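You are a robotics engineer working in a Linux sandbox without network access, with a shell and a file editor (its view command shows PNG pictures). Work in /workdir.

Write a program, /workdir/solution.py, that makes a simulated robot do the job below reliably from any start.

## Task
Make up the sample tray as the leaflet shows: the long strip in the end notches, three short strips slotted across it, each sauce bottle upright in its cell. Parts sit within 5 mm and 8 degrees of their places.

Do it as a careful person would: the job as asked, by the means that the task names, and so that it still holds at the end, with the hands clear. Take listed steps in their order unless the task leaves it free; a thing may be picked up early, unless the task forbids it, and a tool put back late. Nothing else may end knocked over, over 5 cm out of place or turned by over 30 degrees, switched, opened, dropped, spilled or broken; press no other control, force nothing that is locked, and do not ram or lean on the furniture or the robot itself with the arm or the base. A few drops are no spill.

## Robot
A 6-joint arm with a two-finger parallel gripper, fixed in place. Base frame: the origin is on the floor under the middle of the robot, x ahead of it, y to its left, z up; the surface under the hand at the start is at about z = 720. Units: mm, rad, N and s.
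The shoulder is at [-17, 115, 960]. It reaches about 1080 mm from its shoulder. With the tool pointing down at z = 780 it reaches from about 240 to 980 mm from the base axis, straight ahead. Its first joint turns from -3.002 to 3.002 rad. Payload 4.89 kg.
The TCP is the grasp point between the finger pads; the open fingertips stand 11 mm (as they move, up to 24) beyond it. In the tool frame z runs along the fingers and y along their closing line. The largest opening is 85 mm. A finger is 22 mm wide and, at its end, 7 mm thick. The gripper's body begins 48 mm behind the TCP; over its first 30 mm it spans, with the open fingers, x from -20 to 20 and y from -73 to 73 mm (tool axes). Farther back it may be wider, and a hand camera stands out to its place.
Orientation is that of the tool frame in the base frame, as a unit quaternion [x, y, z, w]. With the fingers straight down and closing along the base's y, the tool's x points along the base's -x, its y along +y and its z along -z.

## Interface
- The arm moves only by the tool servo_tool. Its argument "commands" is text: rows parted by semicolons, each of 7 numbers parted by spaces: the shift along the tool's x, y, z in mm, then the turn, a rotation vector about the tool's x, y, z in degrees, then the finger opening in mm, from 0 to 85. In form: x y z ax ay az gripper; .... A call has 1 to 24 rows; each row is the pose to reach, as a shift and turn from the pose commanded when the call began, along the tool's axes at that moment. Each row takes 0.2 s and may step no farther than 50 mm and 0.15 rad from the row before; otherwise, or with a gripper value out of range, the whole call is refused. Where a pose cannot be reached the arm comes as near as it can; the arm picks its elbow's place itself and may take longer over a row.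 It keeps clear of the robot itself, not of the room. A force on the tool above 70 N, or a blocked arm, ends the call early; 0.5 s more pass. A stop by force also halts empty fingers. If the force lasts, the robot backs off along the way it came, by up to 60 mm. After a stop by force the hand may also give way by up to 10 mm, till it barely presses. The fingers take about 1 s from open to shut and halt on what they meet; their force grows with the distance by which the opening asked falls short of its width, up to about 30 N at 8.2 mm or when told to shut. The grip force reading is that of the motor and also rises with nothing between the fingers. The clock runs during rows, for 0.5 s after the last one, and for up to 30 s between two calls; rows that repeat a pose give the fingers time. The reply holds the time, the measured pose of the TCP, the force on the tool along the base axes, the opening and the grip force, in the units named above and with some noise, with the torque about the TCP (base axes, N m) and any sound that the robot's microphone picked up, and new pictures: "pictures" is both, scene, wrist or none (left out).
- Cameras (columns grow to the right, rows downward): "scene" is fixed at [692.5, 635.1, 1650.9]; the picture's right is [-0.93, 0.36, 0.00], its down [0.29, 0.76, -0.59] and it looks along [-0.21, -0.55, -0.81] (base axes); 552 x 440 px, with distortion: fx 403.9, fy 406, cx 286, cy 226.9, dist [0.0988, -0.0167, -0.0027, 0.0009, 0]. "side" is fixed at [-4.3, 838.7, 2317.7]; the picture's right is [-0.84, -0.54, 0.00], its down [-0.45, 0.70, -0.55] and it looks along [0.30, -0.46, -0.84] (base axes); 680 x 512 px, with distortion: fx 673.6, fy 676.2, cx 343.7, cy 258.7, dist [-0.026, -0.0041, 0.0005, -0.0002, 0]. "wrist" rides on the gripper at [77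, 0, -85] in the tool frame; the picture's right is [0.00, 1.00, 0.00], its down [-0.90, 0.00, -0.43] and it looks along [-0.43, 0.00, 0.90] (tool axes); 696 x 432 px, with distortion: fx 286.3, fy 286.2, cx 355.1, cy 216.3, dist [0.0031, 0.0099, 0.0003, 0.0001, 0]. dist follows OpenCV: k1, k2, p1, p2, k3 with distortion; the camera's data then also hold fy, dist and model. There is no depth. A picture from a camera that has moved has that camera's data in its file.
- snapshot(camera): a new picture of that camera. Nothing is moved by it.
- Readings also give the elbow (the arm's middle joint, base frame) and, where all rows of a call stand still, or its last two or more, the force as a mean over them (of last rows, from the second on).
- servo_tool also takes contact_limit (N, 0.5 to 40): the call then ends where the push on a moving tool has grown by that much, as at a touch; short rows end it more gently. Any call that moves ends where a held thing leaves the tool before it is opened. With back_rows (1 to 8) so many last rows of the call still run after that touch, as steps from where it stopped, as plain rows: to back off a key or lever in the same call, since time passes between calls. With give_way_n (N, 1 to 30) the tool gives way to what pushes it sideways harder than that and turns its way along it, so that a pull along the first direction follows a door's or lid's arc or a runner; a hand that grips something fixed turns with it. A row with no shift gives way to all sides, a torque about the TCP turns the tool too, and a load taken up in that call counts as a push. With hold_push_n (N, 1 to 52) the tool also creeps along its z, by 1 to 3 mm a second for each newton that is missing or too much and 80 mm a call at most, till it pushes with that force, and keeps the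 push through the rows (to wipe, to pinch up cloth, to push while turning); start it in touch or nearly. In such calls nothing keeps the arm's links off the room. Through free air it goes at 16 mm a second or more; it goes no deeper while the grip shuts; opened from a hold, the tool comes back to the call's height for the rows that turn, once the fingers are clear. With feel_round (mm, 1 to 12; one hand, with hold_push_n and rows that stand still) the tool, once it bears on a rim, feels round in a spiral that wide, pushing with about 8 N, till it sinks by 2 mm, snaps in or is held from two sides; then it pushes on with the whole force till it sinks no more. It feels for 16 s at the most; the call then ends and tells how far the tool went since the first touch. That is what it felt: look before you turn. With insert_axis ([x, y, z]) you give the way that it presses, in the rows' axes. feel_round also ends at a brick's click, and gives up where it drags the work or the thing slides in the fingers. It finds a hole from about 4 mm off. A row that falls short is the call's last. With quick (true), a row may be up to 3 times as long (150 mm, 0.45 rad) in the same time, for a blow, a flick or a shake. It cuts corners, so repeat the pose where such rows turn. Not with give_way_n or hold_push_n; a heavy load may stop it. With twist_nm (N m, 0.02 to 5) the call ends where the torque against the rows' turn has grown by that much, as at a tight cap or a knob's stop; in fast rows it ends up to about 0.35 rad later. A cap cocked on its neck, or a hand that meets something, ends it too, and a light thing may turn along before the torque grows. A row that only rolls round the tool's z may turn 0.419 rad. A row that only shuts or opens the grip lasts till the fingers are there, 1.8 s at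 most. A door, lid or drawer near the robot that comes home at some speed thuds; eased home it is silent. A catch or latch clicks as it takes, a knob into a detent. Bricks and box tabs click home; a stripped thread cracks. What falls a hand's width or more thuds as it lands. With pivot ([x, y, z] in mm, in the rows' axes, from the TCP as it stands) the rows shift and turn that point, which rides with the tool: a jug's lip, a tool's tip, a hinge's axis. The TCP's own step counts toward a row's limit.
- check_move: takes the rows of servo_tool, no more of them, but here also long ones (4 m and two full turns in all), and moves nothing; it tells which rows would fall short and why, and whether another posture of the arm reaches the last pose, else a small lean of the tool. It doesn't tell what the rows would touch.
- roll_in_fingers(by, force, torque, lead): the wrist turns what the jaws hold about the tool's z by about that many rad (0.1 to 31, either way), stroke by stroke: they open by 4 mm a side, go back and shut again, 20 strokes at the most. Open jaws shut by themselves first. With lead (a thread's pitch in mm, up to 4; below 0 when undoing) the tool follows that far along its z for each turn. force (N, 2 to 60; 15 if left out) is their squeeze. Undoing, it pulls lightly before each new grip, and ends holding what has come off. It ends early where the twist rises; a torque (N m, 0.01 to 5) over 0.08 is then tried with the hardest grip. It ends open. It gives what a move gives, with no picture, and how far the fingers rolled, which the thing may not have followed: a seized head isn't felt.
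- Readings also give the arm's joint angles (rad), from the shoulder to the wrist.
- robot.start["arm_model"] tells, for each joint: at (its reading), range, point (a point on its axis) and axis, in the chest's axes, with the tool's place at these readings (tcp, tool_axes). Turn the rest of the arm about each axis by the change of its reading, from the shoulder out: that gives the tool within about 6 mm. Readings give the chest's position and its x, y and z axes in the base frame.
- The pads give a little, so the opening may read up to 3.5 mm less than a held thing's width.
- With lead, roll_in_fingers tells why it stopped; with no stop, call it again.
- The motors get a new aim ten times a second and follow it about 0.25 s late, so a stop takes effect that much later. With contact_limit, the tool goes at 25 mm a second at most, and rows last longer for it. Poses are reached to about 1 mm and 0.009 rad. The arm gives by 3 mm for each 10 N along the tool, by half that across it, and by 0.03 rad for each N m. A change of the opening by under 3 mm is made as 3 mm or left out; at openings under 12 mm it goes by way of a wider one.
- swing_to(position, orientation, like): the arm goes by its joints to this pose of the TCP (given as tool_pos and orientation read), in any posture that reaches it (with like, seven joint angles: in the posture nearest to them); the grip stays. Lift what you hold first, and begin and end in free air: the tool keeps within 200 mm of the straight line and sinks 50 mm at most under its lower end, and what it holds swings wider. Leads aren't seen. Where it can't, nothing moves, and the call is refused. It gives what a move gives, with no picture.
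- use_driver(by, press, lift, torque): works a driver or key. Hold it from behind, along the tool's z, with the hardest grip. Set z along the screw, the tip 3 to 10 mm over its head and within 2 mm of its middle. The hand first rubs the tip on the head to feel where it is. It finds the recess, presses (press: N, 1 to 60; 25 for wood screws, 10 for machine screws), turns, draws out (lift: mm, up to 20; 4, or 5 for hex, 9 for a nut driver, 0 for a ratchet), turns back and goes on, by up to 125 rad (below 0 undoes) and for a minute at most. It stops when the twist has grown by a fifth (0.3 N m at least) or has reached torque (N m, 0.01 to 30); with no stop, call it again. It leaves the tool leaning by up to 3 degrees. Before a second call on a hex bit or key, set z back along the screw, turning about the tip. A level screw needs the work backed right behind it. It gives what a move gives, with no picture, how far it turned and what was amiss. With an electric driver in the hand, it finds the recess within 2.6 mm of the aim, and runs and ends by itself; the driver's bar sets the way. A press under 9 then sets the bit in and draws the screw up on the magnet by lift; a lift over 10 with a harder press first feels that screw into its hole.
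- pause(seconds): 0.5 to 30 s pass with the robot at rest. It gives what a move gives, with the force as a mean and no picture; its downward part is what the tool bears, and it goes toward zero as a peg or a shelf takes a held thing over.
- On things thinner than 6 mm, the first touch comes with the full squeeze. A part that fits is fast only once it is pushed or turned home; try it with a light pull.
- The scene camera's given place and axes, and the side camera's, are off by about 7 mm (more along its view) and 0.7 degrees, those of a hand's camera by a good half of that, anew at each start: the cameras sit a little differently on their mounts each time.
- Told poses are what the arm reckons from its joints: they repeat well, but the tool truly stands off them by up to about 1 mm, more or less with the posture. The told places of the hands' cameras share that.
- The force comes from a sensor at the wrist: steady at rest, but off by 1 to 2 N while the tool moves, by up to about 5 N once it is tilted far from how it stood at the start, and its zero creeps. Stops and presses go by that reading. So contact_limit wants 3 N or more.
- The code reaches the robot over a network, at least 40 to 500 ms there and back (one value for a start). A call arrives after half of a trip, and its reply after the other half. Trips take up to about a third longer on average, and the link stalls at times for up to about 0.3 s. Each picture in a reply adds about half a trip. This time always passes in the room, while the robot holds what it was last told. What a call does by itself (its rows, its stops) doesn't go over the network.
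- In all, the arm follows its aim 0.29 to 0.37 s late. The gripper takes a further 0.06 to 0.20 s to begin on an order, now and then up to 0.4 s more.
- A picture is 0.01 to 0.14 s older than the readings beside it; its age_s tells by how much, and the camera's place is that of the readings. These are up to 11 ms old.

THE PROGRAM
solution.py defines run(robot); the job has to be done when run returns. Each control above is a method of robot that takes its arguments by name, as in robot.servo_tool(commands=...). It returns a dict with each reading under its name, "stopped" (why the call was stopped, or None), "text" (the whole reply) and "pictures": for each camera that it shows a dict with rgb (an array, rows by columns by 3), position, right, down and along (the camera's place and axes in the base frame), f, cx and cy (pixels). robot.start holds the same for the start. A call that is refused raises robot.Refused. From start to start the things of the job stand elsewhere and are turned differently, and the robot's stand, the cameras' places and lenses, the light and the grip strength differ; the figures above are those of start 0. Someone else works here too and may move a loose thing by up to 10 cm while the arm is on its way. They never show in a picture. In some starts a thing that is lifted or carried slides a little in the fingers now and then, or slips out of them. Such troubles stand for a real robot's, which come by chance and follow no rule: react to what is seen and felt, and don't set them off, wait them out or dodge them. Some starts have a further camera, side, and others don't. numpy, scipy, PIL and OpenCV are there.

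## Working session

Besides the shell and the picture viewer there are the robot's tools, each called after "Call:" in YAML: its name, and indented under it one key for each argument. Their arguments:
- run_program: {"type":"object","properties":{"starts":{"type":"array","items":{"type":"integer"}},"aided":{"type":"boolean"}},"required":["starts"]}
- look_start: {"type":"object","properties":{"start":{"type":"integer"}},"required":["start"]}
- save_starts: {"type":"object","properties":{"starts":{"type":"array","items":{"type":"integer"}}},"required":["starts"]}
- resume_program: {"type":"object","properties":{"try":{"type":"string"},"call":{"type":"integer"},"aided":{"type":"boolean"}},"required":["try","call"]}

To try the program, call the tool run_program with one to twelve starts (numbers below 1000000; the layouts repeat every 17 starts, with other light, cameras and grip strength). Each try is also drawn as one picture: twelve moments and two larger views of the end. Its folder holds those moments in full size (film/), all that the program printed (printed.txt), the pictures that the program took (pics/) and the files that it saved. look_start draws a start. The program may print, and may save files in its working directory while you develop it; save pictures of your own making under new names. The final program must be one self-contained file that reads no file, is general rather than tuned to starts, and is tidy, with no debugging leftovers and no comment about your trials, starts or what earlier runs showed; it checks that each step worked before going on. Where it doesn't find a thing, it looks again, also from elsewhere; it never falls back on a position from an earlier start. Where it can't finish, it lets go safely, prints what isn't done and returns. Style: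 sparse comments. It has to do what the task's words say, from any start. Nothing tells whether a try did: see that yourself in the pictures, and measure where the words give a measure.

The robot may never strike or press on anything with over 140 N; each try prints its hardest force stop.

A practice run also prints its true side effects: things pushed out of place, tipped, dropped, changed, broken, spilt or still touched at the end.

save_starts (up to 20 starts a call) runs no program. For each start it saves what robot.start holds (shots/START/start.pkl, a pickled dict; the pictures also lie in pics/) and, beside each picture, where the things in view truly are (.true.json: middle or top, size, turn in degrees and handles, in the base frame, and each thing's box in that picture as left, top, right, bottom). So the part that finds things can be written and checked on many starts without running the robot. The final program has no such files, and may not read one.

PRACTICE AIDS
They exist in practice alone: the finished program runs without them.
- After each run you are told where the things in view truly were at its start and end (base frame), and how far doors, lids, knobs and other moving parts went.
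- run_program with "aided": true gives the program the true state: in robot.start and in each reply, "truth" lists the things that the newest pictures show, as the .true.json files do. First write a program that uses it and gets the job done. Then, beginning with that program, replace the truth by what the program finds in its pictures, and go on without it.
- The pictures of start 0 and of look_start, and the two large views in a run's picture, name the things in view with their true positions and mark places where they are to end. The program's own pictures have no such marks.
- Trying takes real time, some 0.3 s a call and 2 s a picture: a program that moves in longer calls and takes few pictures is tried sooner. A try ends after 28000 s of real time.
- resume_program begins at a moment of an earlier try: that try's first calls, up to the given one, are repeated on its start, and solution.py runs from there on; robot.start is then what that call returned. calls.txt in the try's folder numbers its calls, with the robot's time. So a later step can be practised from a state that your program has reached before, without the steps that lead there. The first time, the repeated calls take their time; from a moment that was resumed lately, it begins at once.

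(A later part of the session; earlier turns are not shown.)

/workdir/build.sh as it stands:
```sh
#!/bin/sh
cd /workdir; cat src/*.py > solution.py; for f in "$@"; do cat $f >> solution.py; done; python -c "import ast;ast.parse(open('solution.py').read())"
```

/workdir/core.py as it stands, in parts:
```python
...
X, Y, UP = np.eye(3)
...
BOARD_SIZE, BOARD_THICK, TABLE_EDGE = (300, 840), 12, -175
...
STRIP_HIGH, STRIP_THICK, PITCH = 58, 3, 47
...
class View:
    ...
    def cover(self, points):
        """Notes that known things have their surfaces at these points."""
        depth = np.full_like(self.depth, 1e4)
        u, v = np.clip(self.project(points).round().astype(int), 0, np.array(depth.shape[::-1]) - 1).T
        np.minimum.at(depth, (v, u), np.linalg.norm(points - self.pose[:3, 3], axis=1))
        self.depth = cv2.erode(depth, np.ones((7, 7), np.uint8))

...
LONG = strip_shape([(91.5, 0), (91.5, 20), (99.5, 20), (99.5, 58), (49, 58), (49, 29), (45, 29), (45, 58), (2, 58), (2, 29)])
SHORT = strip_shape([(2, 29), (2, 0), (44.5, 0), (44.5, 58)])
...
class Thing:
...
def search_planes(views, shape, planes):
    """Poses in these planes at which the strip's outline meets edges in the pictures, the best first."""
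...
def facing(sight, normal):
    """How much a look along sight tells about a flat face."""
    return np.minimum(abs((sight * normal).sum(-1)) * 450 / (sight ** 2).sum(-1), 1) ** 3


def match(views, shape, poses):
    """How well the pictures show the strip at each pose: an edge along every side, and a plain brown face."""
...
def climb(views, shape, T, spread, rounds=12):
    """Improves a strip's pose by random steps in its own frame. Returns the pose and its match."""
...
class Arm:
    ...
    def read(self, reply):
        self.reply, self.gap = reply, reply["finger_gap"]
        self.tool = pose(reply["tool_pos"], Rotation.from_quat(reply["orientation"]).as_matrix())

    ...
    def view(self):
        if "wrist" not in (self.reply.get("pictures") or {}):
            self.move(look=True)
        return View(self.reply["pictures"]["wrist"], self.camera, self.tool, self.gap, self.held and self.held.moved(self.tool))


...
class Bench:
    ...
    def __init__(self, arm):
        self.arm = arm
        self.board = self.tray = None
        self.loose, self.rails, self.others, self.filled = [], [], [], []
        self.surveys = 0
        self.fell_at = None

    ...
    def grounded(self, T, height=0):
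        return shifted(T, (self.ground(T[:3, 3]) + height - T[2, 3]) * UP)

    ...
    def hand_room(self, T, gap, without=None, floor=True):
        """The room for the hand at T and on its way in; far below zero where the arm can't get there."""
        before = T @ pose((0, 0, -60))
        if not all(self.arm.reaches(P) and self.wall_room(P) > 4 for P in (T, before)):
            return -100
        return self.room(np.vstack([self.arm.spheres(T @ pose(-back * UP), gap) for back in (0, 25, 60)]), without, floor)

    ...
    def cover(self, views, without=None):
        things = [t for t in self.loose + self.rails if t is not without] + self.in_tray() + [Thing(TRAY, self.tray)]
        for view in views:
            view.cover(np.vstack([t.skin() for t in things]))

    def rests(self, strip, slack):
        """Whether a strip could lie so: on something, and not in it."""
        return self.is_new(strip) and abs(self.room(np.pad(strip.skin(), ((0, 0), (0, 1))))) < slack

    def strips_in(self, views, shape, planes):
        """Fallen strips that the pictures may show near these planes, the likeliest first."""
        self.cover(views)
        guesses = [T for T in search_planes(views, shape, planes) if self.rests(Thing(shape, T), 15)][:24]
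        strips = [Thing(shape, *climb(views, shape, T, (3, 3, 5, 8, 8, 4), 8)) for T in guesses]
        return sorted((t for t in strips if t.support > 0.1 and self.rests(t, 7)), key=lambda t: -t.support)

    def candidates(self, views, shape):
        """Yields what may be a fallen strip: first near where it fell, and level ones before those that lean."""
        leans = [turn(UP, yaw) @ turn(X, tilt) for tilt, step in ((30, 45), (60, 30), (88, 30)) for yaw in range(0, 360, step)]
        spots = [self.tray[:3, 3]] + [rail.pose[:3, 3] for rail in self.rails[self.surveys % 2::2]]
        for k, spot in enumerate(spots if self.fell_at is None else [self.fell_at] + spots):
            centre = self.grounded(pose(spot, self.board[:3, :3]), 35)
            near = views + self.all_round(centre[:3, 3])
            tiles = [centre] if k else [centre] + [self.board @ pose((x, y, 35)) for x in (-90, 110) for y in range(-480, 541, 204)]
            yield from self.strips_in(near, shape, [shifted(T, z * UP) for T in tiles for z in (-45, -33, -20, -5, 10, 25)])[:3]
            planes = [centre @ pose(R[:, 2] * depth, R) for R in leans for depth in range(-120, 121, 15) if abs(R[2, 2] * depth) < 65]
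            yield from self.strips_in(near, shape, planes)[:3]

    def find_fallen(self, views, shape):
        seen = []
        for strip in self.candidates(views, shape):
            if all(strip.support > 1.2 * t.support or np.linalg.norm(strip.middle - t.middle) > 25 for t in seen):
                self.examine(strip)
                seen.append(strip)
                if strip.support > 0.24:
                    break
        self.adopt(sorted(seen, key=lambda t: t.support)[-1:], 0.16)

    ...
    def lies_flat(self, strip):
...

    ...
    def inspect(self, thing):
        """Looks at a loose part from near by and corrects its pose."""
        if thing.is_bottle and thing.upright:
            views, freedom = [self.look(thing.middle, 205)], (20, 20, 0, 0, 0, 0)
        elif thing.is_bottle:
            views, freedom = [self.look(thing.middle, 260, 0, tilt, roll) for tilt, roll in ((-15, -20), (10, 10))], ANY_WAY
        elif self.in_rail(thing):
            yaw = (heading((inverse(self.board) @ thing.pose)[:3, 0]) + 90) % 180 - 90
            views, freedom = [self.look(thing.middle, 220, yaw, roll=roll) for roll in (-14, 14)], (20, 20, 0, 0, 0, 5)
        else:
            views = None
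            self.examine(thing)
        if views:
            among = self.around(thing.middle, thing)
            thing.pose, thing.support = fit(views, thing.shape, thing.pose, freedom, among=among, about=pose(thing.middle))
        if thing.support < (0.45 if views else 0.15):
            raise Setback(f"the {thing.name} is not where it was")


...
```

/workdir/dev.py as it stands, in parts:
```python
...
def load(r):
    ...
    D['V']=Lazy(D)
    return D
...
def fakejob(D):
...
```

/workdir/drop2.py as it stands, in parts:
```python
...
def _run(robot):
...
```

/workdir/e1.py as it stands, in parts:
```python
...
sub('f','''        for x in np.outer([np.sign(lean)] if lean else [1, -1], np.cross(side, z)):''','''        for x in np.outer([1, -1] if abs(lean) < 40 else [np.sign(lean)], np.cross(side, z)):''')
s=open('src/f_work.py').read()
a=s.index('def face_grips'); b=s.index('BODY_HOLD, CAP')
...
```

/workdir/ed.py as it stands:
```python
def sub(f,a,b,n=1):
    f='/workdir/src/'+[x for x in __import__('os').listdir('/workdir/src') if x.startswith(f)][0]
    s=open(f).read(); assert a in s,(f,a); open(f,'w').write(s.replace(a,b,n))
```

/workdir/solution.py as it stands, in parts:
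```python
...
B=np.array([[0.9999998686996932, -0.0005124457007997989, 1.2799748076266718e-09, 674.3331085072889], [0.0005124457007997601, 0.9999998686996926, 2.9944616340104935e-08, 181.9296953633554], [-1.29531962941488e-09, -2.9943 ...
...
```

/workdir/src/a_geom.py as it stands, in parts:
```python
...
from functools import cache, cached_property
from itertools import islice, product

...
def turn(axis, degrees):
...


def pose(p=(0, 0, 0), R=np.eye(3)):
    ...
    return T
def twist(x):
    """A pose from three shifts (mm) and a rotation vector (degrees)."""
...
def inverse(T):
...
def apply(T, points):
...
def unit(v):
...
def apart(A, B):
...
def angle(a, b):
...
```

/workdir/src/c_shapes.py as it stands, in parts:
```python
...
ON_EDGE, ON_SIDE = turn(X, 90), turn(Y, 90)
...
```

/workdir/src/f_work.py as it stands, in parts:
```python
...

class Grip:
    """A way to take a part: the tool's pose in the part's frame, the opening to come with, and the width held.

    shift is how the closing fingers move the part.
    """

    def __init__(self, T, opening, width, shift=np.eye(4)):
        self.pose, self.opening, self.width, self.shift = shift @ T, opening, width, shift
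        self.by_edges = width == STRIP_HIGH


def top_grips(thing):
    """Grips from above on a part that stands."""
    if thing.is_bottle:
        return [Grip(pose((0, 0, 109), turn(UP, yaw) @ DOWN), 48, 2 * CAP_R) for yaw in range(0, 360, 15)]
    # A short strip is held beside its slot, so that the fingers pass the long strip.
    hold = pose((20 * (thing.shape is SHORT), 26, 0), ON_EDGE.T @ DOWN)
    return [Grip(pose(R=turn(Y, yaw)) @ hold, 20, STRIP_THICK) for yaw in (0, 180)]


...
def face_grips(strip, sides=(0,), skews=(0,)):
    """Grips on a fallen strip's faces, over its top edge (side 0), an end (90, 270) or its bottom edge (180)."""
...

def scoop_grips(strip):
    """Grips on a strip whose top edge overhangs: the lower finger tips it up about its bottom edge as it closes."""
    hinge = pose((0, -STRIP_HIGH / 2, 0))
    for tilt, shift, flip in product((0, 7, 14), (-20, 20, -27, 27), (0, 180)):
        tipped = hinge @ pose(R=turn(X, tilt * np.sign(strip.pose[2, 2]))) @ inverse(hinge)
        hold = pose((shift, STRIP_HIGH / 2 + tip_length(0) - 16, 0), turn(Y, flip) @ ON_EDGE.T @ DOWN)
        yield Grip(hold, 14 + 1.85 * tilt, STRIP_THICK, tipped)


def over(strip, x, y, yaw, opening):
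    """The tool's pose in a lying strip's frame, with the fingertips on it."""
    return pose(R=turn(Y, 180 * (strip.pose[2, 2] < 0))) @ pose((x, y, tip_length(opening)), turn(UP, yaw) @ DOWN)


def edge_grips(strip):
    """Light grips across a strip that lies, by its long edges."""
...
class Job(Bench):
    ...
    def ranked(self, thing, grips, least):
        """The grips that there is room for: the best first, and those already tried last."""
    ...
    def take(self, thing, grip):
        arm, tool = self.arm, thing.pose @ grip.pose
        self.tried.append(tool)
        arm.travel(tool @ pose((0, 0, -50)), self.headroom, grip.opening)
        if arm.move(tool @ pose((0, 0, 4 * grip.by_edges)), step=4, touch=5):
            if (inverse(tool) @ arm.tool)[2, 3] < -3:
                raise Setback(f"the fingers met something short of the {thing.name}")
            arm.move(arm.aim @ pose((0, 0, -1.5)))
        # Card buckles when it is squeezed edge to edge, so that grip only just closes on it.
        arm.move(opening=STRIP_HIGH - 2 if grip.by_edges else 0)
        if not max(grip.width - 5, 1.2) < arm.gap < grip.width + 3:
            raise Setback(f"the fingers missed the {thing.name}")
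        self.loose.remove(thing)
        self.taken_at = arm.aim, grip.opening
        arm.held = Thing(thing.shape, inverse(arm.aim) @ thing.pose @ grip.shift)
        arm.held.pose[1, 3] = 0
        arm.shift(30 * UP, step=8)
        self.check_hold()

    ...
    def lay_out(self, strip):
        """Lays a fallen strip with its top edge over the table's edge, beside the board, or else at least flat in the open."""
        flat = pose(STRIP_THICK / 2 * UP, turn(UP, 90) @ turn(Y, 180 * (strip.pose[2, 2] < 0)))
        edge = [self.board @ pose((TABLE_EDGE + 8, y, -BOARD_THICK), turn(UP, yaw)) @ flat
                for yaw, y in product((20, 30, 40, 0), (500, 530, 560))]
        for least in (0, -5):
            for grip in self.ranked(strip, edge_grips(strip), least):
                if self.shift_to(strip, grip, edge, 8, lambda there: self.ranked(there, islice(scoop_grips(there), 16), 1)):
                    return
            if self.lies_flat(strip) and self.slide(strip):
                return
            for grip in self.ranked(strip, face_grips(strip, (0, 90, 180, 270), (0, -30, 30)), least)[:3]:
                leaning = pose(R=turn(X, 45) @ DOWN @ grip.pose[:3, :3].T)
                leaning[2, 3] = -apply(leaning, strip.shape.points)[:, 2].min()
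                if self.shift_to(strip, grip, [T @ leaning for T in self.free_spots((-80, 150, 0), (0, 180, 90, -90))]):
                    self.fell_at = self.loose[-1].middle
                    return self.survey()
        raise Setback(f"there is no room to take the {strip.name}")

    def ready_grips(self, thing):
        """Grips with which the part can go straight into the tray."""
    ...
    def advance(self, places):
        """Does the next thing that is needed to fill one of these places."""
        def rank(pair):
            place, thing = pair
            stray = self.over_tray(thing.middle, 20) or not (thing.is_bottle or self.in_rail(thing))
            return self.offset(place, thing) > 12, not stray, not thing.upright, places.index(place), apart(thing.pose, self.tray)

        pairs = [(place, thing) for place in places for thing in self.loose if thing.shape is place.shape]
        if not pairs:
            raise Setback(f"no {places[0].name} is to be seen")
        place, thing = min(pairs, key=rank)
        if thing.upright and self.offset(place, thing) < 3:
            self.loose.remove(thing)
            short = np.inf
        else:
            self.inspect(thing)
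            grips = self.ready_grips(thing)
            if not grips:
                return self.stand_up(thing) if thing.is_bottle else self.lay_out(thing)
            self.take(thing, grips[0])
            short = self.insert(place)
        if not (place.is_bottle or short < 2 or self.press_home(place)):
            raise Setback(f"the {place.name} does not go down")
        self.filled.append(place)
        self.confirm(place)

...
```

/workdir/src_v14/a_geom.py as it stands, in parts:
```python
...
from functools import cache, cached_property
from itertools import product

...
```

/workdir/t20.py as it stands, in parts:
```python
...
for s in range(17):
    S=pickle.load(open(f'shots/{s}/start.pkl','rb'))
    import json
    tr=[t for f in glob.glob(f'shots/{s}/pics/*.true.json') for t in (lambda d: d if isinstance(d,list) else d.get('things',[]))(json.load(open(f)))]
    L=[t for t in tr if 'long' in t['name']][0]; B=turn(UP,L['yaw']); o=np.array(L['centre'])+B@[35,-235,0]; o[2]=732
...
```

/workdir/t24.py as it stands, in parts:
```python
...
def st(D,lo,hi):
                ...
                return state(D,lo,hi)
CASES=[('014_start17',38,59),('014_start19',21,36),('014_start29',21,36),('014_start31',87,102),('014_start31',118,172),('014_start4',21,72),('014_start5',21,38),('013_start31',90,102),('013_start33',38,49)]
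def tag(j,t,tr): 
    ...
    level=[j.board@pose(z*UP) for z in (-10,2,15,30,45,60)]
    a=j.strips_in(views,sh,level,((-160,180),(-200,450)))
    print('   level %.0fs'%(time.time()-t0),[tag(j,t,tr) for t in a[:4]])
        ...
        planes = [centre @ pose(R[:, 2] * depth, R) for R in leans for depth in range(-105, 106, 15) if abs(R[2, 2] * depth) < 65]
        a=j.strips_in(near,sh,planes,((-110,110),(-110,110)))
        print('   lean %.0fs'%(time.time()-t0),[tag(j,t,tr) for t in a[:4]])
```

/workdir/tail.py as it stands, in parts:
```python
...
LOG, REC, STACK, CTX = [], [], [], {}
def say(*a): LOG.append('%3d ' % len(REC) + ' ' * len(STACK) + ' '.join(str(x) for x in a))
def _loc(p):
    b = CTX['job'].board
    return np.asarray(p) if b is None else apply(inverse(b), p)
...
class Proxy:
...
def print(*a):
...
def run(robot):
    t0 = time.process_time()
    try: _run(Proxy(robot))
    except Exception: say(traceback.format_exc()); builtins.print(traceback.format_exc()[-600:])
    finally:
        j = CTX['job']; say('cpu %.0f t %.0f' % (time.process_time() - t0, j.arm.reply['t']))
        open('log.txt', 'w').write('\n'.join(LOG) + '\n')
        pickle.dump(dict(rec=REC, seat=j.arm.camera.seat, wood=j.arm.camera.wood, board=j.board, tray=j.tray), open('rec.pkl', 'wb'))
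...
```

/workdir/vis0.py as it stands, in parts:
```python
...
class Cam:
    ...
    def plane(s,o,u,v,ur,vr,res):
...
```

```bash
cd /workdir; python - <<'E'
from ed import sub
s=open('src/f_work.py').read()
a=s.index("def scoop_grips("); b=s.index("def over(")
s=s[:a]+s[b:]
a=s.index("class Grip:"); b=s.index("def top_grips(")
s=s[:a]+'''class Grip:
    """A way to take a part: the tool's pose in the part's frame, the opening to come with, and the width held."""

    def __init__(self, T, opening, width):
        self.pose, self.opening, self.width = T, opening, width
        self.by_edges = width == STRIP_HIGH


'''+s[b:]
open('src/f_work.py','w').write(s)
sub('f',' @ thing.pose @ grip.shift)',' @ thing.pose)')
sub('f','''        edge = [self.board @ pose((TABLE_EDGE + 8, y, -BOARD_THICK), turn(UP, yaw)) @ flat
                for yaw, y in product((20, 30, 40, 0), (500, 530, 560))]''','''        beside = BOARD_SIZE[1] / 2 + strip.shape.length / 2 + 25
        edge = [self.board @ pose((TABLE_EDGE + 12, beside + y, -BOARD_THICK), turn(UP, yaw)) @ flat
                for yaw, y in product((28, 20, 38), (0, 25))]''')
sub('f','lambda there: self.ranked(there, islice(scoop_grips(there), 16), 1)','self.ready_grips')
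sub('f','''        if thing.is_bottle:
            return []
        return self.ranked(thing, scoop_grips(thing), -1) if self.lies_flat(thing) else self.ranked(thing, face_grips(thing), 0.5)''','''        return [] if thing.is_bottle else self.ranked(thing, face_grips(thing), 0.5)''')
sub('a','from itertools import islice, product','from itertools import product')
E
cat > t22.py <<'E'
from dev import *
import json
D=load('013_start33'); j=fakejob(D); R=D['rec']
for s in range(17):
    S=pickle.load(open(f'shots/{s}/start.pkl','rb'))
    tr=[t for f in glob.glob(f'shots/{s}/pics/*.true.json') for t in (lambda d: d if isinstance(d,list) else d.get('things',[]))(json.load(open(f)))]
    L=[t for t in tr if 'long' in t['name']][0]; B=turn(UP,L['yaw']); o=np.array(L['centre'])+B@[35,-235,0]; o[2]=732
    j.board=pose(o-B@[25,0,0],B); j.tray=j.board@pose((25,0,0))
    class F: start=S
    j.arm=Arm(F)
    out=[]
    for sh in (SHORT,LONG):
     for yaw in (28,20,38):
        T=j.board@pose((TABLE_EDGE+12,445+sh.length/2,1.5-12),turn(UP,90+yaw)); t=Thing(sh,T)
        gs=j.ready_grips(t)
        e=max(j.hand_room(T@g.pose,g.opening,t,floor=False) for g in edge_grips(t))
        out.append('%d/%d,%d,%d,r%d%s'%(len(gs),gs[0].opening,*gs[0].pose[:2,3],j.hand_room(T@gs[0].pose,gs[0].opening,t),'e' if e>5 else '-') if gs else '-')
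    print(s,' '.join(out))
E
python t22.py; sed -i 's/((-160,180),(-200,450))//; s/,((-110,110),(-110,110)))/)/; s/a=j.strips_in(views,sh,level,)/a=j.strips_in(views,sh,[shifted(j.grounded(pose(c,j.board[:3,:3]),35),z*UP) for z in (-45, -33, -20, -5, 10, 25)])/; s/a=j.strips_in(near,sh,planes/a=j.strips_in(views,sh,planes/' t24.py; python t24.py
```

```text
0 4/28,30,29,r3e 9/28,30,37,r8e - 12/28,30,37,r10e 9/28,30,37,r8e 8/28,30,37,r11e
1 12/28,30,37,r10e 9/28,30,37,r8e 12/28,30,37,r11e 12/28,30,37,r10e 9/28,30,37,r8e 12/28,30,37,r11e
2 12/28,30,37,r10e 9/28,30,37,r8e - 12/28,30,37,r10e 9/28,30,37,r8e 12/28,30,37,r11e
3 12/28,30,37,r10e 9/28,30,37,r8e 12/28,30,37,r11e 12/28,30,37,r10e 9/28,30,37,r8e 12/28,30,37,r11e
4 12/28,30,37,r10e 9/28,30,37,r8e 12/28,30,37,r11e 12/28,30,37,r10e 9/28,30,37,r8e 12/28,30,37,r11e
5 12/28,30,37,r10e 9/28,30,37,r8e 12/28,30,37,r11e 12/28,30,37,r10e 9/28,30,37,r8e 12/28,30,37,r11e
6 12/28,30,37,r10e 9/28,30,37,r8e 12/28,30,37,r11e 12/28,30,37,r10e 9/28,30,37,r8e 12/28,30,37,r11e
7 12/28,30,37,r10e 9/28,30,37,r8e 12/28,30,37,r11e 12/28,30,37,r10e 9/28,30,37,r8e 12/28,30,37,r11e
8 12/28,30,37,r10e 9/28,30,37,r8e 12/28,30,37,r11e 12/28,30,37,r10e 9/28,30,37,r8e 12/28,30,37,r11e
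9 12/28,30,37,r10e 9/28,30,37,r8e 12/28,30,37,r11e 12/28,30,37,r10e 9/28,30,37,r8e 12/28,30,37,r11e
10 12/28,30,37,r10e 9/28,30,37,r8e 12/28,30,37,r11e 12/28,30,37,r10e 9/28,30,37,r8e 12/28,30,37,r11e
11 12/28,30,37,r10e 9/28,30,37,r8e 12/28,30,37,r11e 12/28,30,37,r10e 9/28,30,37,r8e 12/28,30,37,r11e
12 12/28,30,37,r10e 9/28,30,37,r8e 12/28,30,37,r11e 12/28,30,37,r10e - 12/28,30,37,r11e
13 12/28,30,37,r10e 9/28,30,37,r8e 12/28,30,37,r11e 12/28,30,37,r10e 9/28,30,37,r8e 12/28,30,37,r11e
14 12/28,30,37,r10e 9/28,30,37,r8e 12/28,30,37,r11e 12/28,30,37,r10e 9/28,30,37,r8e 12/28,30,37,r11e
15 12/28,30,37,r10e 9/28,30,37,r8e 12/28,30,37,r11e 12/28,30,37,r10e 9/28,30,37,r8e 12/28,30,37,r11e
16 12/28,30,37,r10e 9/28,30,37,r8e 12/28,30,37,r11e 12/28,30,37,r10e 9/28,30,37,r8e 12/28,30,37,r11e
014_start17 38 [  4. 103.  29.] 7 looked at [29. 33. 46.] 1
   level 2s []
   lean 14s ['0.11[-89  90  77]']
014_start19 21 [  2. 173.   1.] 90 looked at [  0. 165.  52.] 0
   level 3s ['0.27(OK 1,1)', '0.27(OK 1,1)', '0.26(OK 2,3)', '0.18[-48 163   3]']
014_start29 21 [39. 63. 43.] 90 looked at [23. 38. 50.] 0
   level 3s ['0.38(OK 1,1)', '0.38(OK 1,1)']
014_start31 87 [-10.  73.  43.] 90 looked at [15. 59. 41.] 0
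   level 2s ['0.32(OK 1,-1)', '0.32(OK 2,-0)']
   lean 29s ['0.32(OK 1,-2)', '0.31(OK 2,0)', '0.17(OK 2,14)']
014_start31 118 [-72. 161.  10.] 91 looked at [16. 59. 41.] 0
   level 2s ['0.20(OK 1,2)', '0.19(OK 1,-0)', '0.18(OK 2,-3)']
   lean 30s ['0.20(OK 1,2)']
014_start4 21 [ 12. 144.   1.] 90 looked at [  8. 131.  44.] 0
   level 3s ['0.25(OK 1,1)', '0.25(OK 1,1)']
014_start5 21 [  1. 174.   1.] 90 looked at [  4. 162.  42.] 0
   level 2s ['0.26(OK 1,0)', '0.26(OK 1,1)', '0.25(OK 2,1)', '0.14[-48 167   6]']
013_start31 90 [ 10. 126.   1.] 90 looked at [26.  3. 40.] 3
   level 1s []
013_start33 38 [-39. 242.  15.] 90 looked at [-32. 240.  44.] 1
   level 2s ['0.27(OK 1,0)']
```

```bash
cd /workdir; cat > t25.py <<'E'
from t24 import *
D=load('014_start17'); j,f=st(D,38,59); sh,tr=f[-1]
idx=[i for i in D['V'] if 38<=i<59]; V=[D['V'][i] for i in idx[:11]]; views=V[:5]+V[7:]
j.cover(views)
T,s=climb(views,sh,pose(tr['centre'],turn(UP,1)@turn(X,7)@ON_EDGE),(2,2,2,3,3,3)); print(s)
centre=j.grounded(pose(apply(j.board,(29,33,46)),j.board[:3,:3]),35)
leans = [turn(UP, yaw) @ turn(X, tilt) for tilt, step in ((30, 45), (60, 30), (88, 30)) for yaw in range(0, 360, step)]
planes = [centre @ pose(R[:, 2] * depth, R) for R in leans for depth in range(-120, 121, 15) if abs(R[2, 2] * depth) < 65]
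G=search_planes(views,sh,planes); print(len(G))
G=[P for P in G if j.rests(Thing(sh,P),15)]; print(len(G))
m=match(views,sh,np.array(G))
for k,P in enumerate(G):
    if apart(P,T)<20: print(k,(inverse(T)@P)[:3,3],angle(P[:3,2],T[:3,2]).round(),P[:3,1],m[k].round(2),(m>m[k]).sum(),climb(views,sh,P,(3,3,5,8,8,4),8)[1].round(2))
print(np.sort(m)[::-1][:30])
E
python t25.py
```

```text
0.1910097684667299
1392
557
431 [ 1.62 -3.58 -4.26] 175.0 [ 0.   -0.03  1.  ] -0.08 521 0.19
[0.09 0.08 0.06 0.06 0.06 0.05 0.05 0.04 0.04 0.04 0.04 0.04 0.04 0.04 0.04 0.04 0.04 0.04 0.03 0.03 0.03 0.03 0.03 0.03 0.03 0.03 0.03 0.03 0.03 0.03]
```

```bash
cd /workdir; python - <<'E'
from ed import sub
sub('c','''        for view in views:
            if facing(view.pose[:3, 3] - plane[:3, 3], plane[:3, 2]) < 0.05:
                continue
''','''        for view in views:
            if unit(view.pose[:3, 3] - plane[:3, 3]) @ plane[:3, 2] < 0.25:
                continue
''')
E
sed -i 's/(3,3,5,8,8,4),8)/(4,4,5,8,8,4),8)/' t25.py; python t25.py
```

```text
0.1910097684667299
1287
520
127 [-0.83  3.9  -4.96] 175.0 [ 0.   -0.03  1.  ] -0.17 485 0.18
[0.06 0.06 0.06 0.04 0.04 0.04 0.04 0.04 0.04 0.04 0.04 0.03 0.03 0.03 0.03 0.03 0.03 0.03 0.03 0.03 0.03 0.03 0.02 0.02 0.02 0.02 0.02 0.02 0.02 0.02]
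```

```bash
cd /workdir; python - <<'E'
from ed import sub
sub('e','(3, 3, 5, 8, 8, 4), 8)','(4, 4, 5, 8, 8, 4), 8)')
sub('e','''            planes = [centre @ pose(R[:, 2] * depth, R) for R in leans''','''            centre = centre @ twist(self.chance.normal(size=6) * (5, 5, 5, 4, 4, 9) * (k > 0))
            planes = [centre @ pose(R[:, 2] * depth, R) for R in leans''')
sub('e','for k, spot in enumerate(spots if self.fell_at is None else [self.fell_at] + spots):','for k, spot in enumerate(spots if self.fell_at is None else [self.fell_at, *spots, self.fell_at]):')
sub('e','(60, 30), (88, 30))','(60, 30), (85, 30))')
sub('e','''        self.surveys = 0
''','''        self.surveys, self.chance = 0, np.random.default_rng(0)
''')
sub('e','if strip.support > 0.24:','if strip.support > 0.21:')
s=open('tail.py').read()
s=s.replace("say('cpu %.0f t %.0f' % (time.process_time() - t0, j.arm.reply['t']))","say('cpu %.0f t %.0f mem %d' % (time.process_time() - t0, j.arm.reply['t'], __import__('resource').getrusage(0).ru_maxrss / 1000))")
s=s.replace("def say(*a): LOG.append('%3d ' % len(REC) + ' ' * len(STACK) + ' '.join(str(x) for x in a))","def say(*a):\n    LOG.append('%3d ' % len(REC) + ' ' * len(STACK) + ' '.join(str(x) for x in a)); open('log.txt', 'a').write(LOG[-1] + '\\n')")
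s=s.replace("    try: _run(Proxy(robot))\n    except Exception:","    try: _run(Proxy(robot))\n    except Exception:")
s+='''
_keep = Proxy.keep
def _limit(s, o, k):
    if len(REC) > MAX_CALLS: raise RuntimeError('too many calls')
    return _keep(s, o, k)
MAX_CALLS = 520
Proxy.keep = _limit
'''
open('tail.py','w').write(s)
E
sed -i '2s/.*/P_STRIP, P_BOTTLE, MOST, STOP_AFTER, MAX_CALLS = 0.6, 0.0, 2, 4, 330/' drop2.py; head -3 drop2.py; ./build.sh tail.py drop2.py
```

```text
P_STRIP, P_BOTTLE, MOST, STOP_AFTER, MAX_CALLS = 0.6, 0.0, 2, 4, 330
_servo_state = dict(n=0, armed=False)
```

Call:
run_program:
  starts: [8,17,19,29,3]
  aided: true

```text
start 8: the program ran to its end; ended at 848 s after 333 calls; force stops 0; side effects: none; picture: runs/017_start8/film.png
truly, at the start (base frame, mm): long divider strip middle [715.0, 367.0, 763.0], turned 0.0 degrees; short divider strip middle [685.0, 417.0, 763.0], turned 0.0 degrees; short divider strip middle [685.0, 467.0, 763.0], turned 0.0 degrees; short divider strip middle [685.0, 517.0, 763.0], turned 0.0 degrees; red sauce bottle middle [705.0, -61.0, 794.0], turned -23.0 degrees; yellow sauce bottle middle [620.0, -138.0, 794.0], turned -90.0 degrees; green sauce bottle middle [646.0, -246.0, 794.0], turned -132.0 degrees; white sauce bottle middle [641.0, 88.0, 794.0], turned 6.0 degrees; red sauce bottle middle [675.0, -317.0, 782.0], turned 122.0 degrees; yellow sauce bottle middle [781.0, -146.0, 794.0], turned 96.0 degrees; green sauce bottle middle [716.0, -188.0, 794.0], turned -61.0 degrees; white sauce bottle middle [795.0, -6.0, 794.0], turned -134.0 degrees; white sample tray middle [750.0, 132.0, 753.0], turned -90.0 degrees; bottle work board middle [725.0, 132.0, 733.0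], turned -90.0 degrees
truly, at the end (base frame, mm): long divider strip middle [624.0, 558.0, 731.0], turned 0.0 degrees; short divider strip middle [685.0, 417.0, 763.0], turned 0.0 degrees; short divider strip middle [685.0, 467.0, 763.0], turned 0.0 degrees; short divider strip middle [685.0, 515.0, 763.0], turned 0.0 degrees; red sauce bottle middle [705.0, -61.0, 794.0], turned -23.0 degrees; yellow sauce bottle middle [620.0, -138.0, 794.0], turned -90.0 degrees; green sauce bottle middle [646.0, -246.0, 794.0], turned -132.0 degrees; white sauce bottle middle [641.0, 88.0, 794.0], turned 6.0 degrees; red sauce bottle middle [675.0, -317.0, 782.0], turned 122.0 degrees; yellow sauce bottle middle [781.0, -146.0, 794.0], turned 96.0 degrees; green sauce bottle middle [716.0, -188.0, 794.0], turned -61.0 degrees; white sauce bottle middle [795.0, -6.0, 794.0], turned -134.0 degrees; bottle work board middle [725.0, 132.0, 733.0], turned -90.0 degrees; white sample tray middle [750.0, 132.0, 753.0], turned -90.0 degrees
truly, parts that move: lid left corner tab turns from 85 (shut) to 0 (open) degrees: -0 at the start, -0 to -0 on the way, -0 at the end; lid left corner tab turns from 85 (shut) to 0 (open) degrees: -0 at the start, -0 to -0 on the way, -0 at the end; lid left corner tab turns from 85 (shut) to 0 (open) degrees: -0.1 at the start, -0.1 to -0.1 on the way, -0.1 at the end; lid left corner tab turns from 85 (shut) to 0 (open) degrees: -0.1 at the start, -0.1 to -0.1 on the way, -0.1 at the end; lid left corner tab turns from 85 (shut) to 0 (open) degrees: 0 at the start, 0 to 0 on the way, 0 at the end; lid front flap turns from 74 (shut) to 0 (open) degrees: 16.5 at the start, 16.5 to 16.5 on the way, 16.5 at the end; lid left corner tab turns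 from 85 (shut) to 0 (open) degrees: -0 at the start, -0 to -0 on the way, -0 at the end
Trying again: forced drop
Trying again: forced drop
Trying again: the long strip is not where it was
Trying again: stopped in row 3: the held thing left the tool; the commanded pose is now th
Trying again: the long strip is not where it was
    self.move(goal, opening, step, look=look)
    ~~~~~~~~~^^^^^^^^^^^^^^^^^^^^^^^^^^^^^^^^
  File "solution.py", line 647, in move
    self.read(self.robot.servo_tool(commands=rows, **options))
              ~~~~~~~~~~~~~~~~~~~~~^^^^^^^^^^^^^^^^^^^^^^^^^^
  File "solution.py", line 1424, in _servo
    return self.keep(self.r.servo_tool(**k), k)
           ~~~~~~~~~^^^^^^^^^^^^^^^^^^^^^^^^^^^
  File "solution.py", line 1401, in _limit
    if len(REC) > MAX_CALLS: raise RuntimeError('too many calls')
                             ^^^^^^^^^^^^^^^^^^^^^^^^^^^^^^^^^^^^
RuntimeError: too many calls

start 17: the program ran to its end; ended at 471 s after 173 calls; force stops 0; side effects: none; picture: runs/017_start17/film.png
truly, at the start (base frame, mm): long divider strip middle [565.0, 317.0, 763.0], turned 0.0 degrees; short divider strip middle [535.0, 367.0, 763.0], turned 0.0 degrees; short divider strip middle [535.0, 417.0, 763.0], turned 0.0 degrees; short divider strip middle [535.0, 467.0, 763.0], turned 0.0 degrees; red sauce bottle middle [446.0, 40.0, 794.0], turned 114.0 degrees; yellow sauce bottle middle [502.0, -177.0, 794.0], turned -17.0 degrees; green sauce bottle middle [603.0, -425.0, 740.0], turned -179.0 degrees; white sauce bottle middle [647.0, -102.0, 794.0], turned -38.0 degrees; red sauce bottle middle [562.0, -422.0, 740.0], turned -177.0 degrees; yellow sauce bottle middle [640.0, -188.0, 794.0], turned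 -90.0 degrees; green sauce bottle middle [573.0, -196.0, 794.0], turned 32.0 degrees; white sauce bottle middle [450.0, 125.0, 794.0], turned -85.0 degrees; rubber ball middle [660.0, -268.0, 754.0], turned -90.0 degrees
truly, at the end (base frame, mm): long divider strip middle [599.0, 82.0, 765.0], turned 90.0 degrees; short divider strip middle [599.0, 35.0, 765.0], turned 180.0 degrees; short divider strip middle [598.0, 82.0, 765.0], turned 0.0 degrees; short divider strip middle [598.0, 129.0, 765.0], turned 0.0 degrees; red sauce bottle middle [446.0, 40.0, 794.0], turned 114.0 degrees; yellow sauce bottle middle [502.0, -177.0, 794.0], turned -17.0 degrees; green sauce bottle middle [603.0, -425.0, 740.0], turned -179.0 degrees; white sauce bottle middle [647.0, -102.0, 794.0], turned -38.0 degrees; red sauce bottle middle [562.0, -422.0, 740.0], turned -177.0 degrees; yellow sauce bottle middle [640.0, -188.0, 794.0], turned -90.0 degrees; green sauce bottle middle [573.0, -196.0, 794.0], turned 32.0 degrees; white sauce bottle middle [450.0, 125.0, 794.0], turned -85.0 degrees; white sample tray middle [599.0, 82.0, 753.0], turned -90.0 degrees; bottle work board middle [575.0, 82.0, 733.0], turned -90.0 degrees; rubber ball middle [660.0, -268.0, 754.0], turned -90.0 degrees; sample tray leaflet middle [939.0, 46.0, 853.0], turned -85.0 degrees
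truly, parts that move: lid left corner tab turns from 85 (shut) to 0 (open) degrees: -0 at the start, -0 to -0 on the way, -0 at the end; lid left corner tab turns from 85 (shut) to 0 (open) degrees: -0 at the start, -0 to -0 on the way, -0 at the end; lid left corner tab turns from 85 (shut) to 0 (open) degrees: -0.1 at the start, -0.1 to -0.1 on the way, -0.1 at the end; lid left corner tab turns from 85 (shut) to 0 (open) degrees: -0.1 at the start, -0.1 to -0.1 on the way, -0.1 at the end; lid front flap turns from 74 (shut) to 0 (open) degrees: 16.5 at the start, 16.5 to 16.5 on the way, 16.5 at the end; lid front flap turns from 74 (shut) to 0 (open) degrees: 9.6 at the start, 9.6 to 9.6 on the way, 9.6 at the end; lid left corner tab turns from 85 (shut) to 0 (open) degrees: 0 at the start, 0 to 0 on the way, 0 at the end; lid left corner tab turns from 85 (shut) to 0 (open) degrees: -0.1 at the start, -0.1 to -0.1 on the way, -0.1 at the end
Trying again: forced drop
Trying again: forced drop
Trying again: the short strip is not where it was
done early

start 19: the program ran to its end; ended at 571 s after 200 calls; force stops 0; side effects: none; picture: runs/017_start19/film.png
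truly, at the start (base frame, mm): long divider strip middle [665.0, 317.0, 763.0], turned 0.0 degrees; short divider strip middle [635.0, 367.0, 763.0], turned 0.0 degrees; short divider strip middle [635.0, 417.0, 763.0], turned 0.0 degrees; short divider strip middle [635.0, 467.0, 763.0], turned 0.0 degrees; red sauce bottle middle [597.0, -65.0, 794.0], turned -179.0 degrees; yellow sauce bottle middle [537.0, -156.0, 794.0], turned 0.0 degrees; green sauce bottle middle [595.0, -325.0, 794.0], turned 166.0 degrees; white sauce bottle middle [528.0, -6.0, 794.0], turned 2.0 degrees; red sauce bottle middle [677.0, -292.0, 794.0], turned -143.0 degrees; yellow sauce bottle middle [741.0, -96.0, 794.0], turned 80.0 degrees; green sauce bottle middle [655.0, -188.0, 794.0], turned -90.0 degrees; white sauce bottle middle [578.0, 141.0, 794.0], turned 16.0 degrees
truly, at the end (base frame, mm): long divider strip middle [699.0, 84.0, 765.0], turned 90.0 degrees; short divider strip middle [700.0, 37.0, 765.0], turned 0.0 degrees; short divider strip middle [700.0, 83.0, 765.0], turned 0.0 degrees; short divider strip middle [699.0, 130.0, 765.0], turned 0.0 degrees; red sauce bottle middle [597.0, -65.0, 794.0], turned -179.0 degrees; yellow sauce bottle middle [537.0, -156.0, 794.0], turned 0.0 degrees; green sauce bottle middle [595.0, -325.0, 794.0], turned 166.0 degrees; white sauce bottle middle [528.0, -6.0, 794.0], turned 2.0 degrees; red sauce bottle middle [677.0, -292.0, 794.0], turned -143.0 degrees; yellow sauce bottle middle [741.0, -96.0, 794.0], turned 80.0 degrees; green sauce bottle middle [655.0, -188.0, 794.0], turned -90.0 degrees; white sauce bottle middle [578.0, 141.0, 794.0], turned 16.0 degrees; white sample tray middle [700.0, 83.0, 753.0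], turned -90.0 degrees; bottle work board middle [675.0, 82.0, 733.0], turned -90.0 degrees; rubber ball middle [760.0, -268.0, 754.0], turned -90.0 degrees; sample tray leaflet middle [1029.0, 17.0, 853.0], turned -72.0 degrees
truly, parts that move: lid left corner tab turns from 85 (shut) to 0 (open) degrees: -0 at the start, -0 to -0 on the way, -0 at the end; lid left corner tab turns from 85 (shut) to 0 (open) degrees: -0.1 at the start, -0.1 to -0.1 on the way, -0.1 at the end; lid left corner tab turns from 85 (shut) to 0 (open) degrees: -0.1 at the start, -0.1 to -0.1 on the way, -0.1 at the end; lid front flap turns from 74 (shut) to 0 (open) degrees: 16.5 at the start, 16.5 to 16.5 on the way, 16.5 at the end; lid left corner tab turns from 85 (shut) to 0 (open) degrees: -0 at the start, -0 to -0 on the way, -0 at the end; lid front flap turns from 74 (shut) to 0 (open) degrees: 16.5 at the start, 16.5 to 16.5 on the way, 16.5 at the end; lid front flap turns from 74 (shut) to 0 (open) degrees: 9.6 at the start, 9.6 to 9.6 on the way, 9.6 at the end; lid left corner tab turns from 85 (shut) to 0 (open) degrees: 0 at the start, 0 to 0 on the way, 0 at the end
Trying again: forced drop
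Trying again: forced drop
Trying again: stopped in row 9: the held thing left the tool; the commanded pose is now th
done early

start 29: the program ran to its end; ended at 632 s after 267 calls; force stops 0; side effects: none; picture: runs/017_start29/film.png
truly, at the start (base frame, mm): long divider strip middle [105.0, 765.0, 763.0], turned 45.0 degrees; short divider strip middle [48.0, 779.0, 763.0], turned 45.0 degrees; short divider strip middle [13.0, 815.0, 763.0], turned 45.0 degrees; short divider strip middle [-22.0, 850.0, 763.0], turned 45.0 degrees; red sauce bottle middle [472.0, 513.0, 794.0], turned -18.0 degrees; yellow sauce bottle middle [354.0, 321.0, 794.0], turned 96.0 degrees; green sauce bottle middle [514.0, 217.0, 782.0], turned -129.0 degrees; white sauce bottle middle [270.0, 458.0, 794.0], turned -112.0 degrees; red sauce bottle middle [648.0, 264.0, 740.0], turned -134.0 degrees; yellow sauce bottle middle [515.0, 461.0, 794.0], turned -45.0 degrees; green sauce bottle middle [455.0, 401.0, 794.0], turned -45.0 degrees; white sauce bottle middle [356.0, 472.0, 794.0], turned -69.0 degrees; bottle work board middle [278.0, 606.0, 733.0], turned -45.0 degrees; white sample tray middle [296.0, 624.0, 753.0], turned -45.0 degrees
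truly, at the end (base frame, mm): long divider strip middle [298.0, 626.0, 765.0], turned 136.0 degrees; short divider strip middle [332.0, 593.0, 765.0], turned 45.0 degrees; short divider strip middle [299.0, 626.0, 765.0], turned 46.0 degrees; short divider strip middle [265.0, 658.0, 765.0], turned 46.0 degrees; red sauce bottle middle [472.0, 513.0, 794.0], turned -18.0 degrees; yellow sauce bottle middle [354.0, 321.0, 794.0], turned 96.0 degrees; green sauce bottle middle [514.0, 217.0, 782.0], turned -129.0 degrees; white sauce bottle middle [270.0, 458.0, 794.0], turned -112.0 degrees; red sauce bottle middle [648.0, 264.0, 740.0], turned -134.0 degrees; yellow sauce bottle middle [515.0, 461.0, 794.0], turned -45.0 degrees; green sauce bottle middle [455.0, 401.0, 794.0], turned -45.0 degrees; white sauce bottle middle [356.0, 472.0, 794.0], turned -69.0 degrees; white sample tray middle [299.0, 626.0, 753.0], turned -44.0 degrees; bottle work board middle [278.0, 606.0, 733.0], turned -45.0 degrees; rubber ball middle [586.0, 418.0, 754.0], turned -45.0 degrees; sample tray leaflet middle [552.0, 836.0, 853.0], turned -47.0 degrees
truly, parts that move: lid left corner tab turns from 85 (shut) to 0 (open) degrees: -0 at the start, -0 to -0 on the way, -0 at the end; lid left corner tab turns from 85 (shut) to 0 (open) degrees: -0 at the start, -0 to -0 on the way, -0 at the end; lid left flap turns from 73 (shut) to 0 (open) degrees: 16.5 at the start, 16.5 to 16.5 on the way, 16.5 at the end; lid left flap turns from 73 (shut) to 0 (open) degrees: 9.5 at the start, 9.5 to 9.5 on the way, 9.5 at the end; lid left corner tab turns from 85 (shut) to 0 (open) degrees: -0.1 at the start, -0.1 to -0.1 on the way, -0.1 at the end; lid left corner tab turns from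 85 (shut) to 0 (open) degrees: -0.1 at the start, -0.1 to -0.1 on the way, -0.1 at the end; lid front flap turns from 74 (shut) to 0 (open) degrees: 16.5 at the start, 16.5 to 16.5 on the way, 16.5 at the end; lid front flap turns from 74 (shut) to 0 (open) degrees: 9.6 at the start, 9.6 to 9.6 on the way, 9.6 at the end
Trying again: forced drop
Trying again: forced drop
Trying again: the short strip is not where it was
Trying again: the fingers met something short of the short strip
done early

start 3: the program ran to its end; ended at 410 s after 156 calls; force stops 0; side effects: none; picture: runs/017_start3/film.png
truly, at the start (base frame, mm): long divider strip middle [615.0, 367.0, 763.0], turned 0.0 degrees; short divider strip middle [585.0, 417.0, 763.0], turned 0.0 degrees; short divider strip middle [585.0, 467.0, 763.0], turned 0.0 degrees; short divider strip middle [585.0, 517.0, 763.0], turned 0.0 degrees; red sauce bottle middle [494.0, 185.0, 794.0], turned 142.0 degrees; yellow sauce bottle middle [513.0, -77.0, 794.0], turned 120.0 degrees; green sauce bottle middle [528.0, -267.0, 794.0], turned 111.0 degrees; white sauce bottle middle [560.0, 35.0, 794.0], turned 94.0 degrees; red sauce bottle middle [605.0, -218.0, 794.0], turned -90.0 degrees; yellow sauce bottle middle [700.0, -47.0, 794.0], turned -129.0 degrees; green sauce bottle middle [580.0, -89.0, 794.0], turned -174.0 degrees; white sauce bottle middle [635.0, -18.0, 794.0], turned 170.0 degrees; white sample tray middle [650.0, 132.0, 753.0], turned -90.0 degrees; bottle work board middle [625.0, 132.0, 733.0], turned -90.0 degrees
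truly, at the end (base frame, mm): long divider strip middle [652.0, 132.0, 765.0], turned 90.0 degrees; short divider strip middle [653.0, 85.0, 765.0], turned 0.0 degrees; short divider strip middle [653.0, 132.0, 765.0], turned 0.0 degrees; short divider strip middle [652.0, 179.0, 765.0], turned 0.0 degrees; red sauce bottle middle [494.0, 185.0, 794.0], turned 142.0 degrees; yellow sauce bottle middle [513.0, -77.0, 794.0], turned 120.0 degrees; green sauce bottle middle [528.0, -267.0, 794.0], turned 111.0 degrees; white sauce bottle middle [560.0, 35.0, 794.0], turned 94.0 degrees; red sauce bottle middle [605.0, -218.0, 794.0], turned -90.0 degrees; yellow sauce bottle middle [700.0, -47.0, 794.0], turned -129.0 degrees; green sauce bottle middle [580.0, -89.0, 794.0], turned -174.0 degrees; white sauce bottle middle [635.0, -18.0, 794.0], turned 170.0 degrees; white sample tray middle [652.0, 132.0, 753.0], turned -90.0 degrees; bottle work board middle [625.0, 132.0, 733.0], turned -90.0 degrees; rubber ball middle [710.0, -218.0, 754.0], turned -90.0 degrees; sample tray leaflet middle [990.0, 196.0, 853.0], turned -103.0 degrees
truly, parts that move: lid left corner tab turns from 85 (shut) to 0 (open) degrees: -0 at the start, -0 to -0 on the way, -0 at the end; lid left corner tab turns from 85 (shut) to 0 (open) degrees: -0.1 at the start, -0.1 to -0.1 on the way, -0.1 at the end; lid left corner tab turns from 85 (shut) to 0 (open) degrees: -0 at the start, -0 to -0 on the way, -0 at the end; lid left corner tab turns from 85 (shut) to 0 (open) degrees: -0.1 at the start, -0.1 to -0.1 on the way, -0.1 at the end; lid front flap turns from 74 (shut) to 0 (open) degrees: 16.5 at the start, 16.5 to 16.5 on the way, 16.5 at the end; lid front flap turns from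 74 (shut) to 0 (open) degrees: 9.6 at the start, 9.6 to 9.6 on the way, 9.6 at the end; lid left corner tab turns from 85 (shut) to 0 (open) degrees: 0 at the start, 0 to 0 on the way, 0 at the end
Trying again: forced drop
Trying again: forced drop
done early
```

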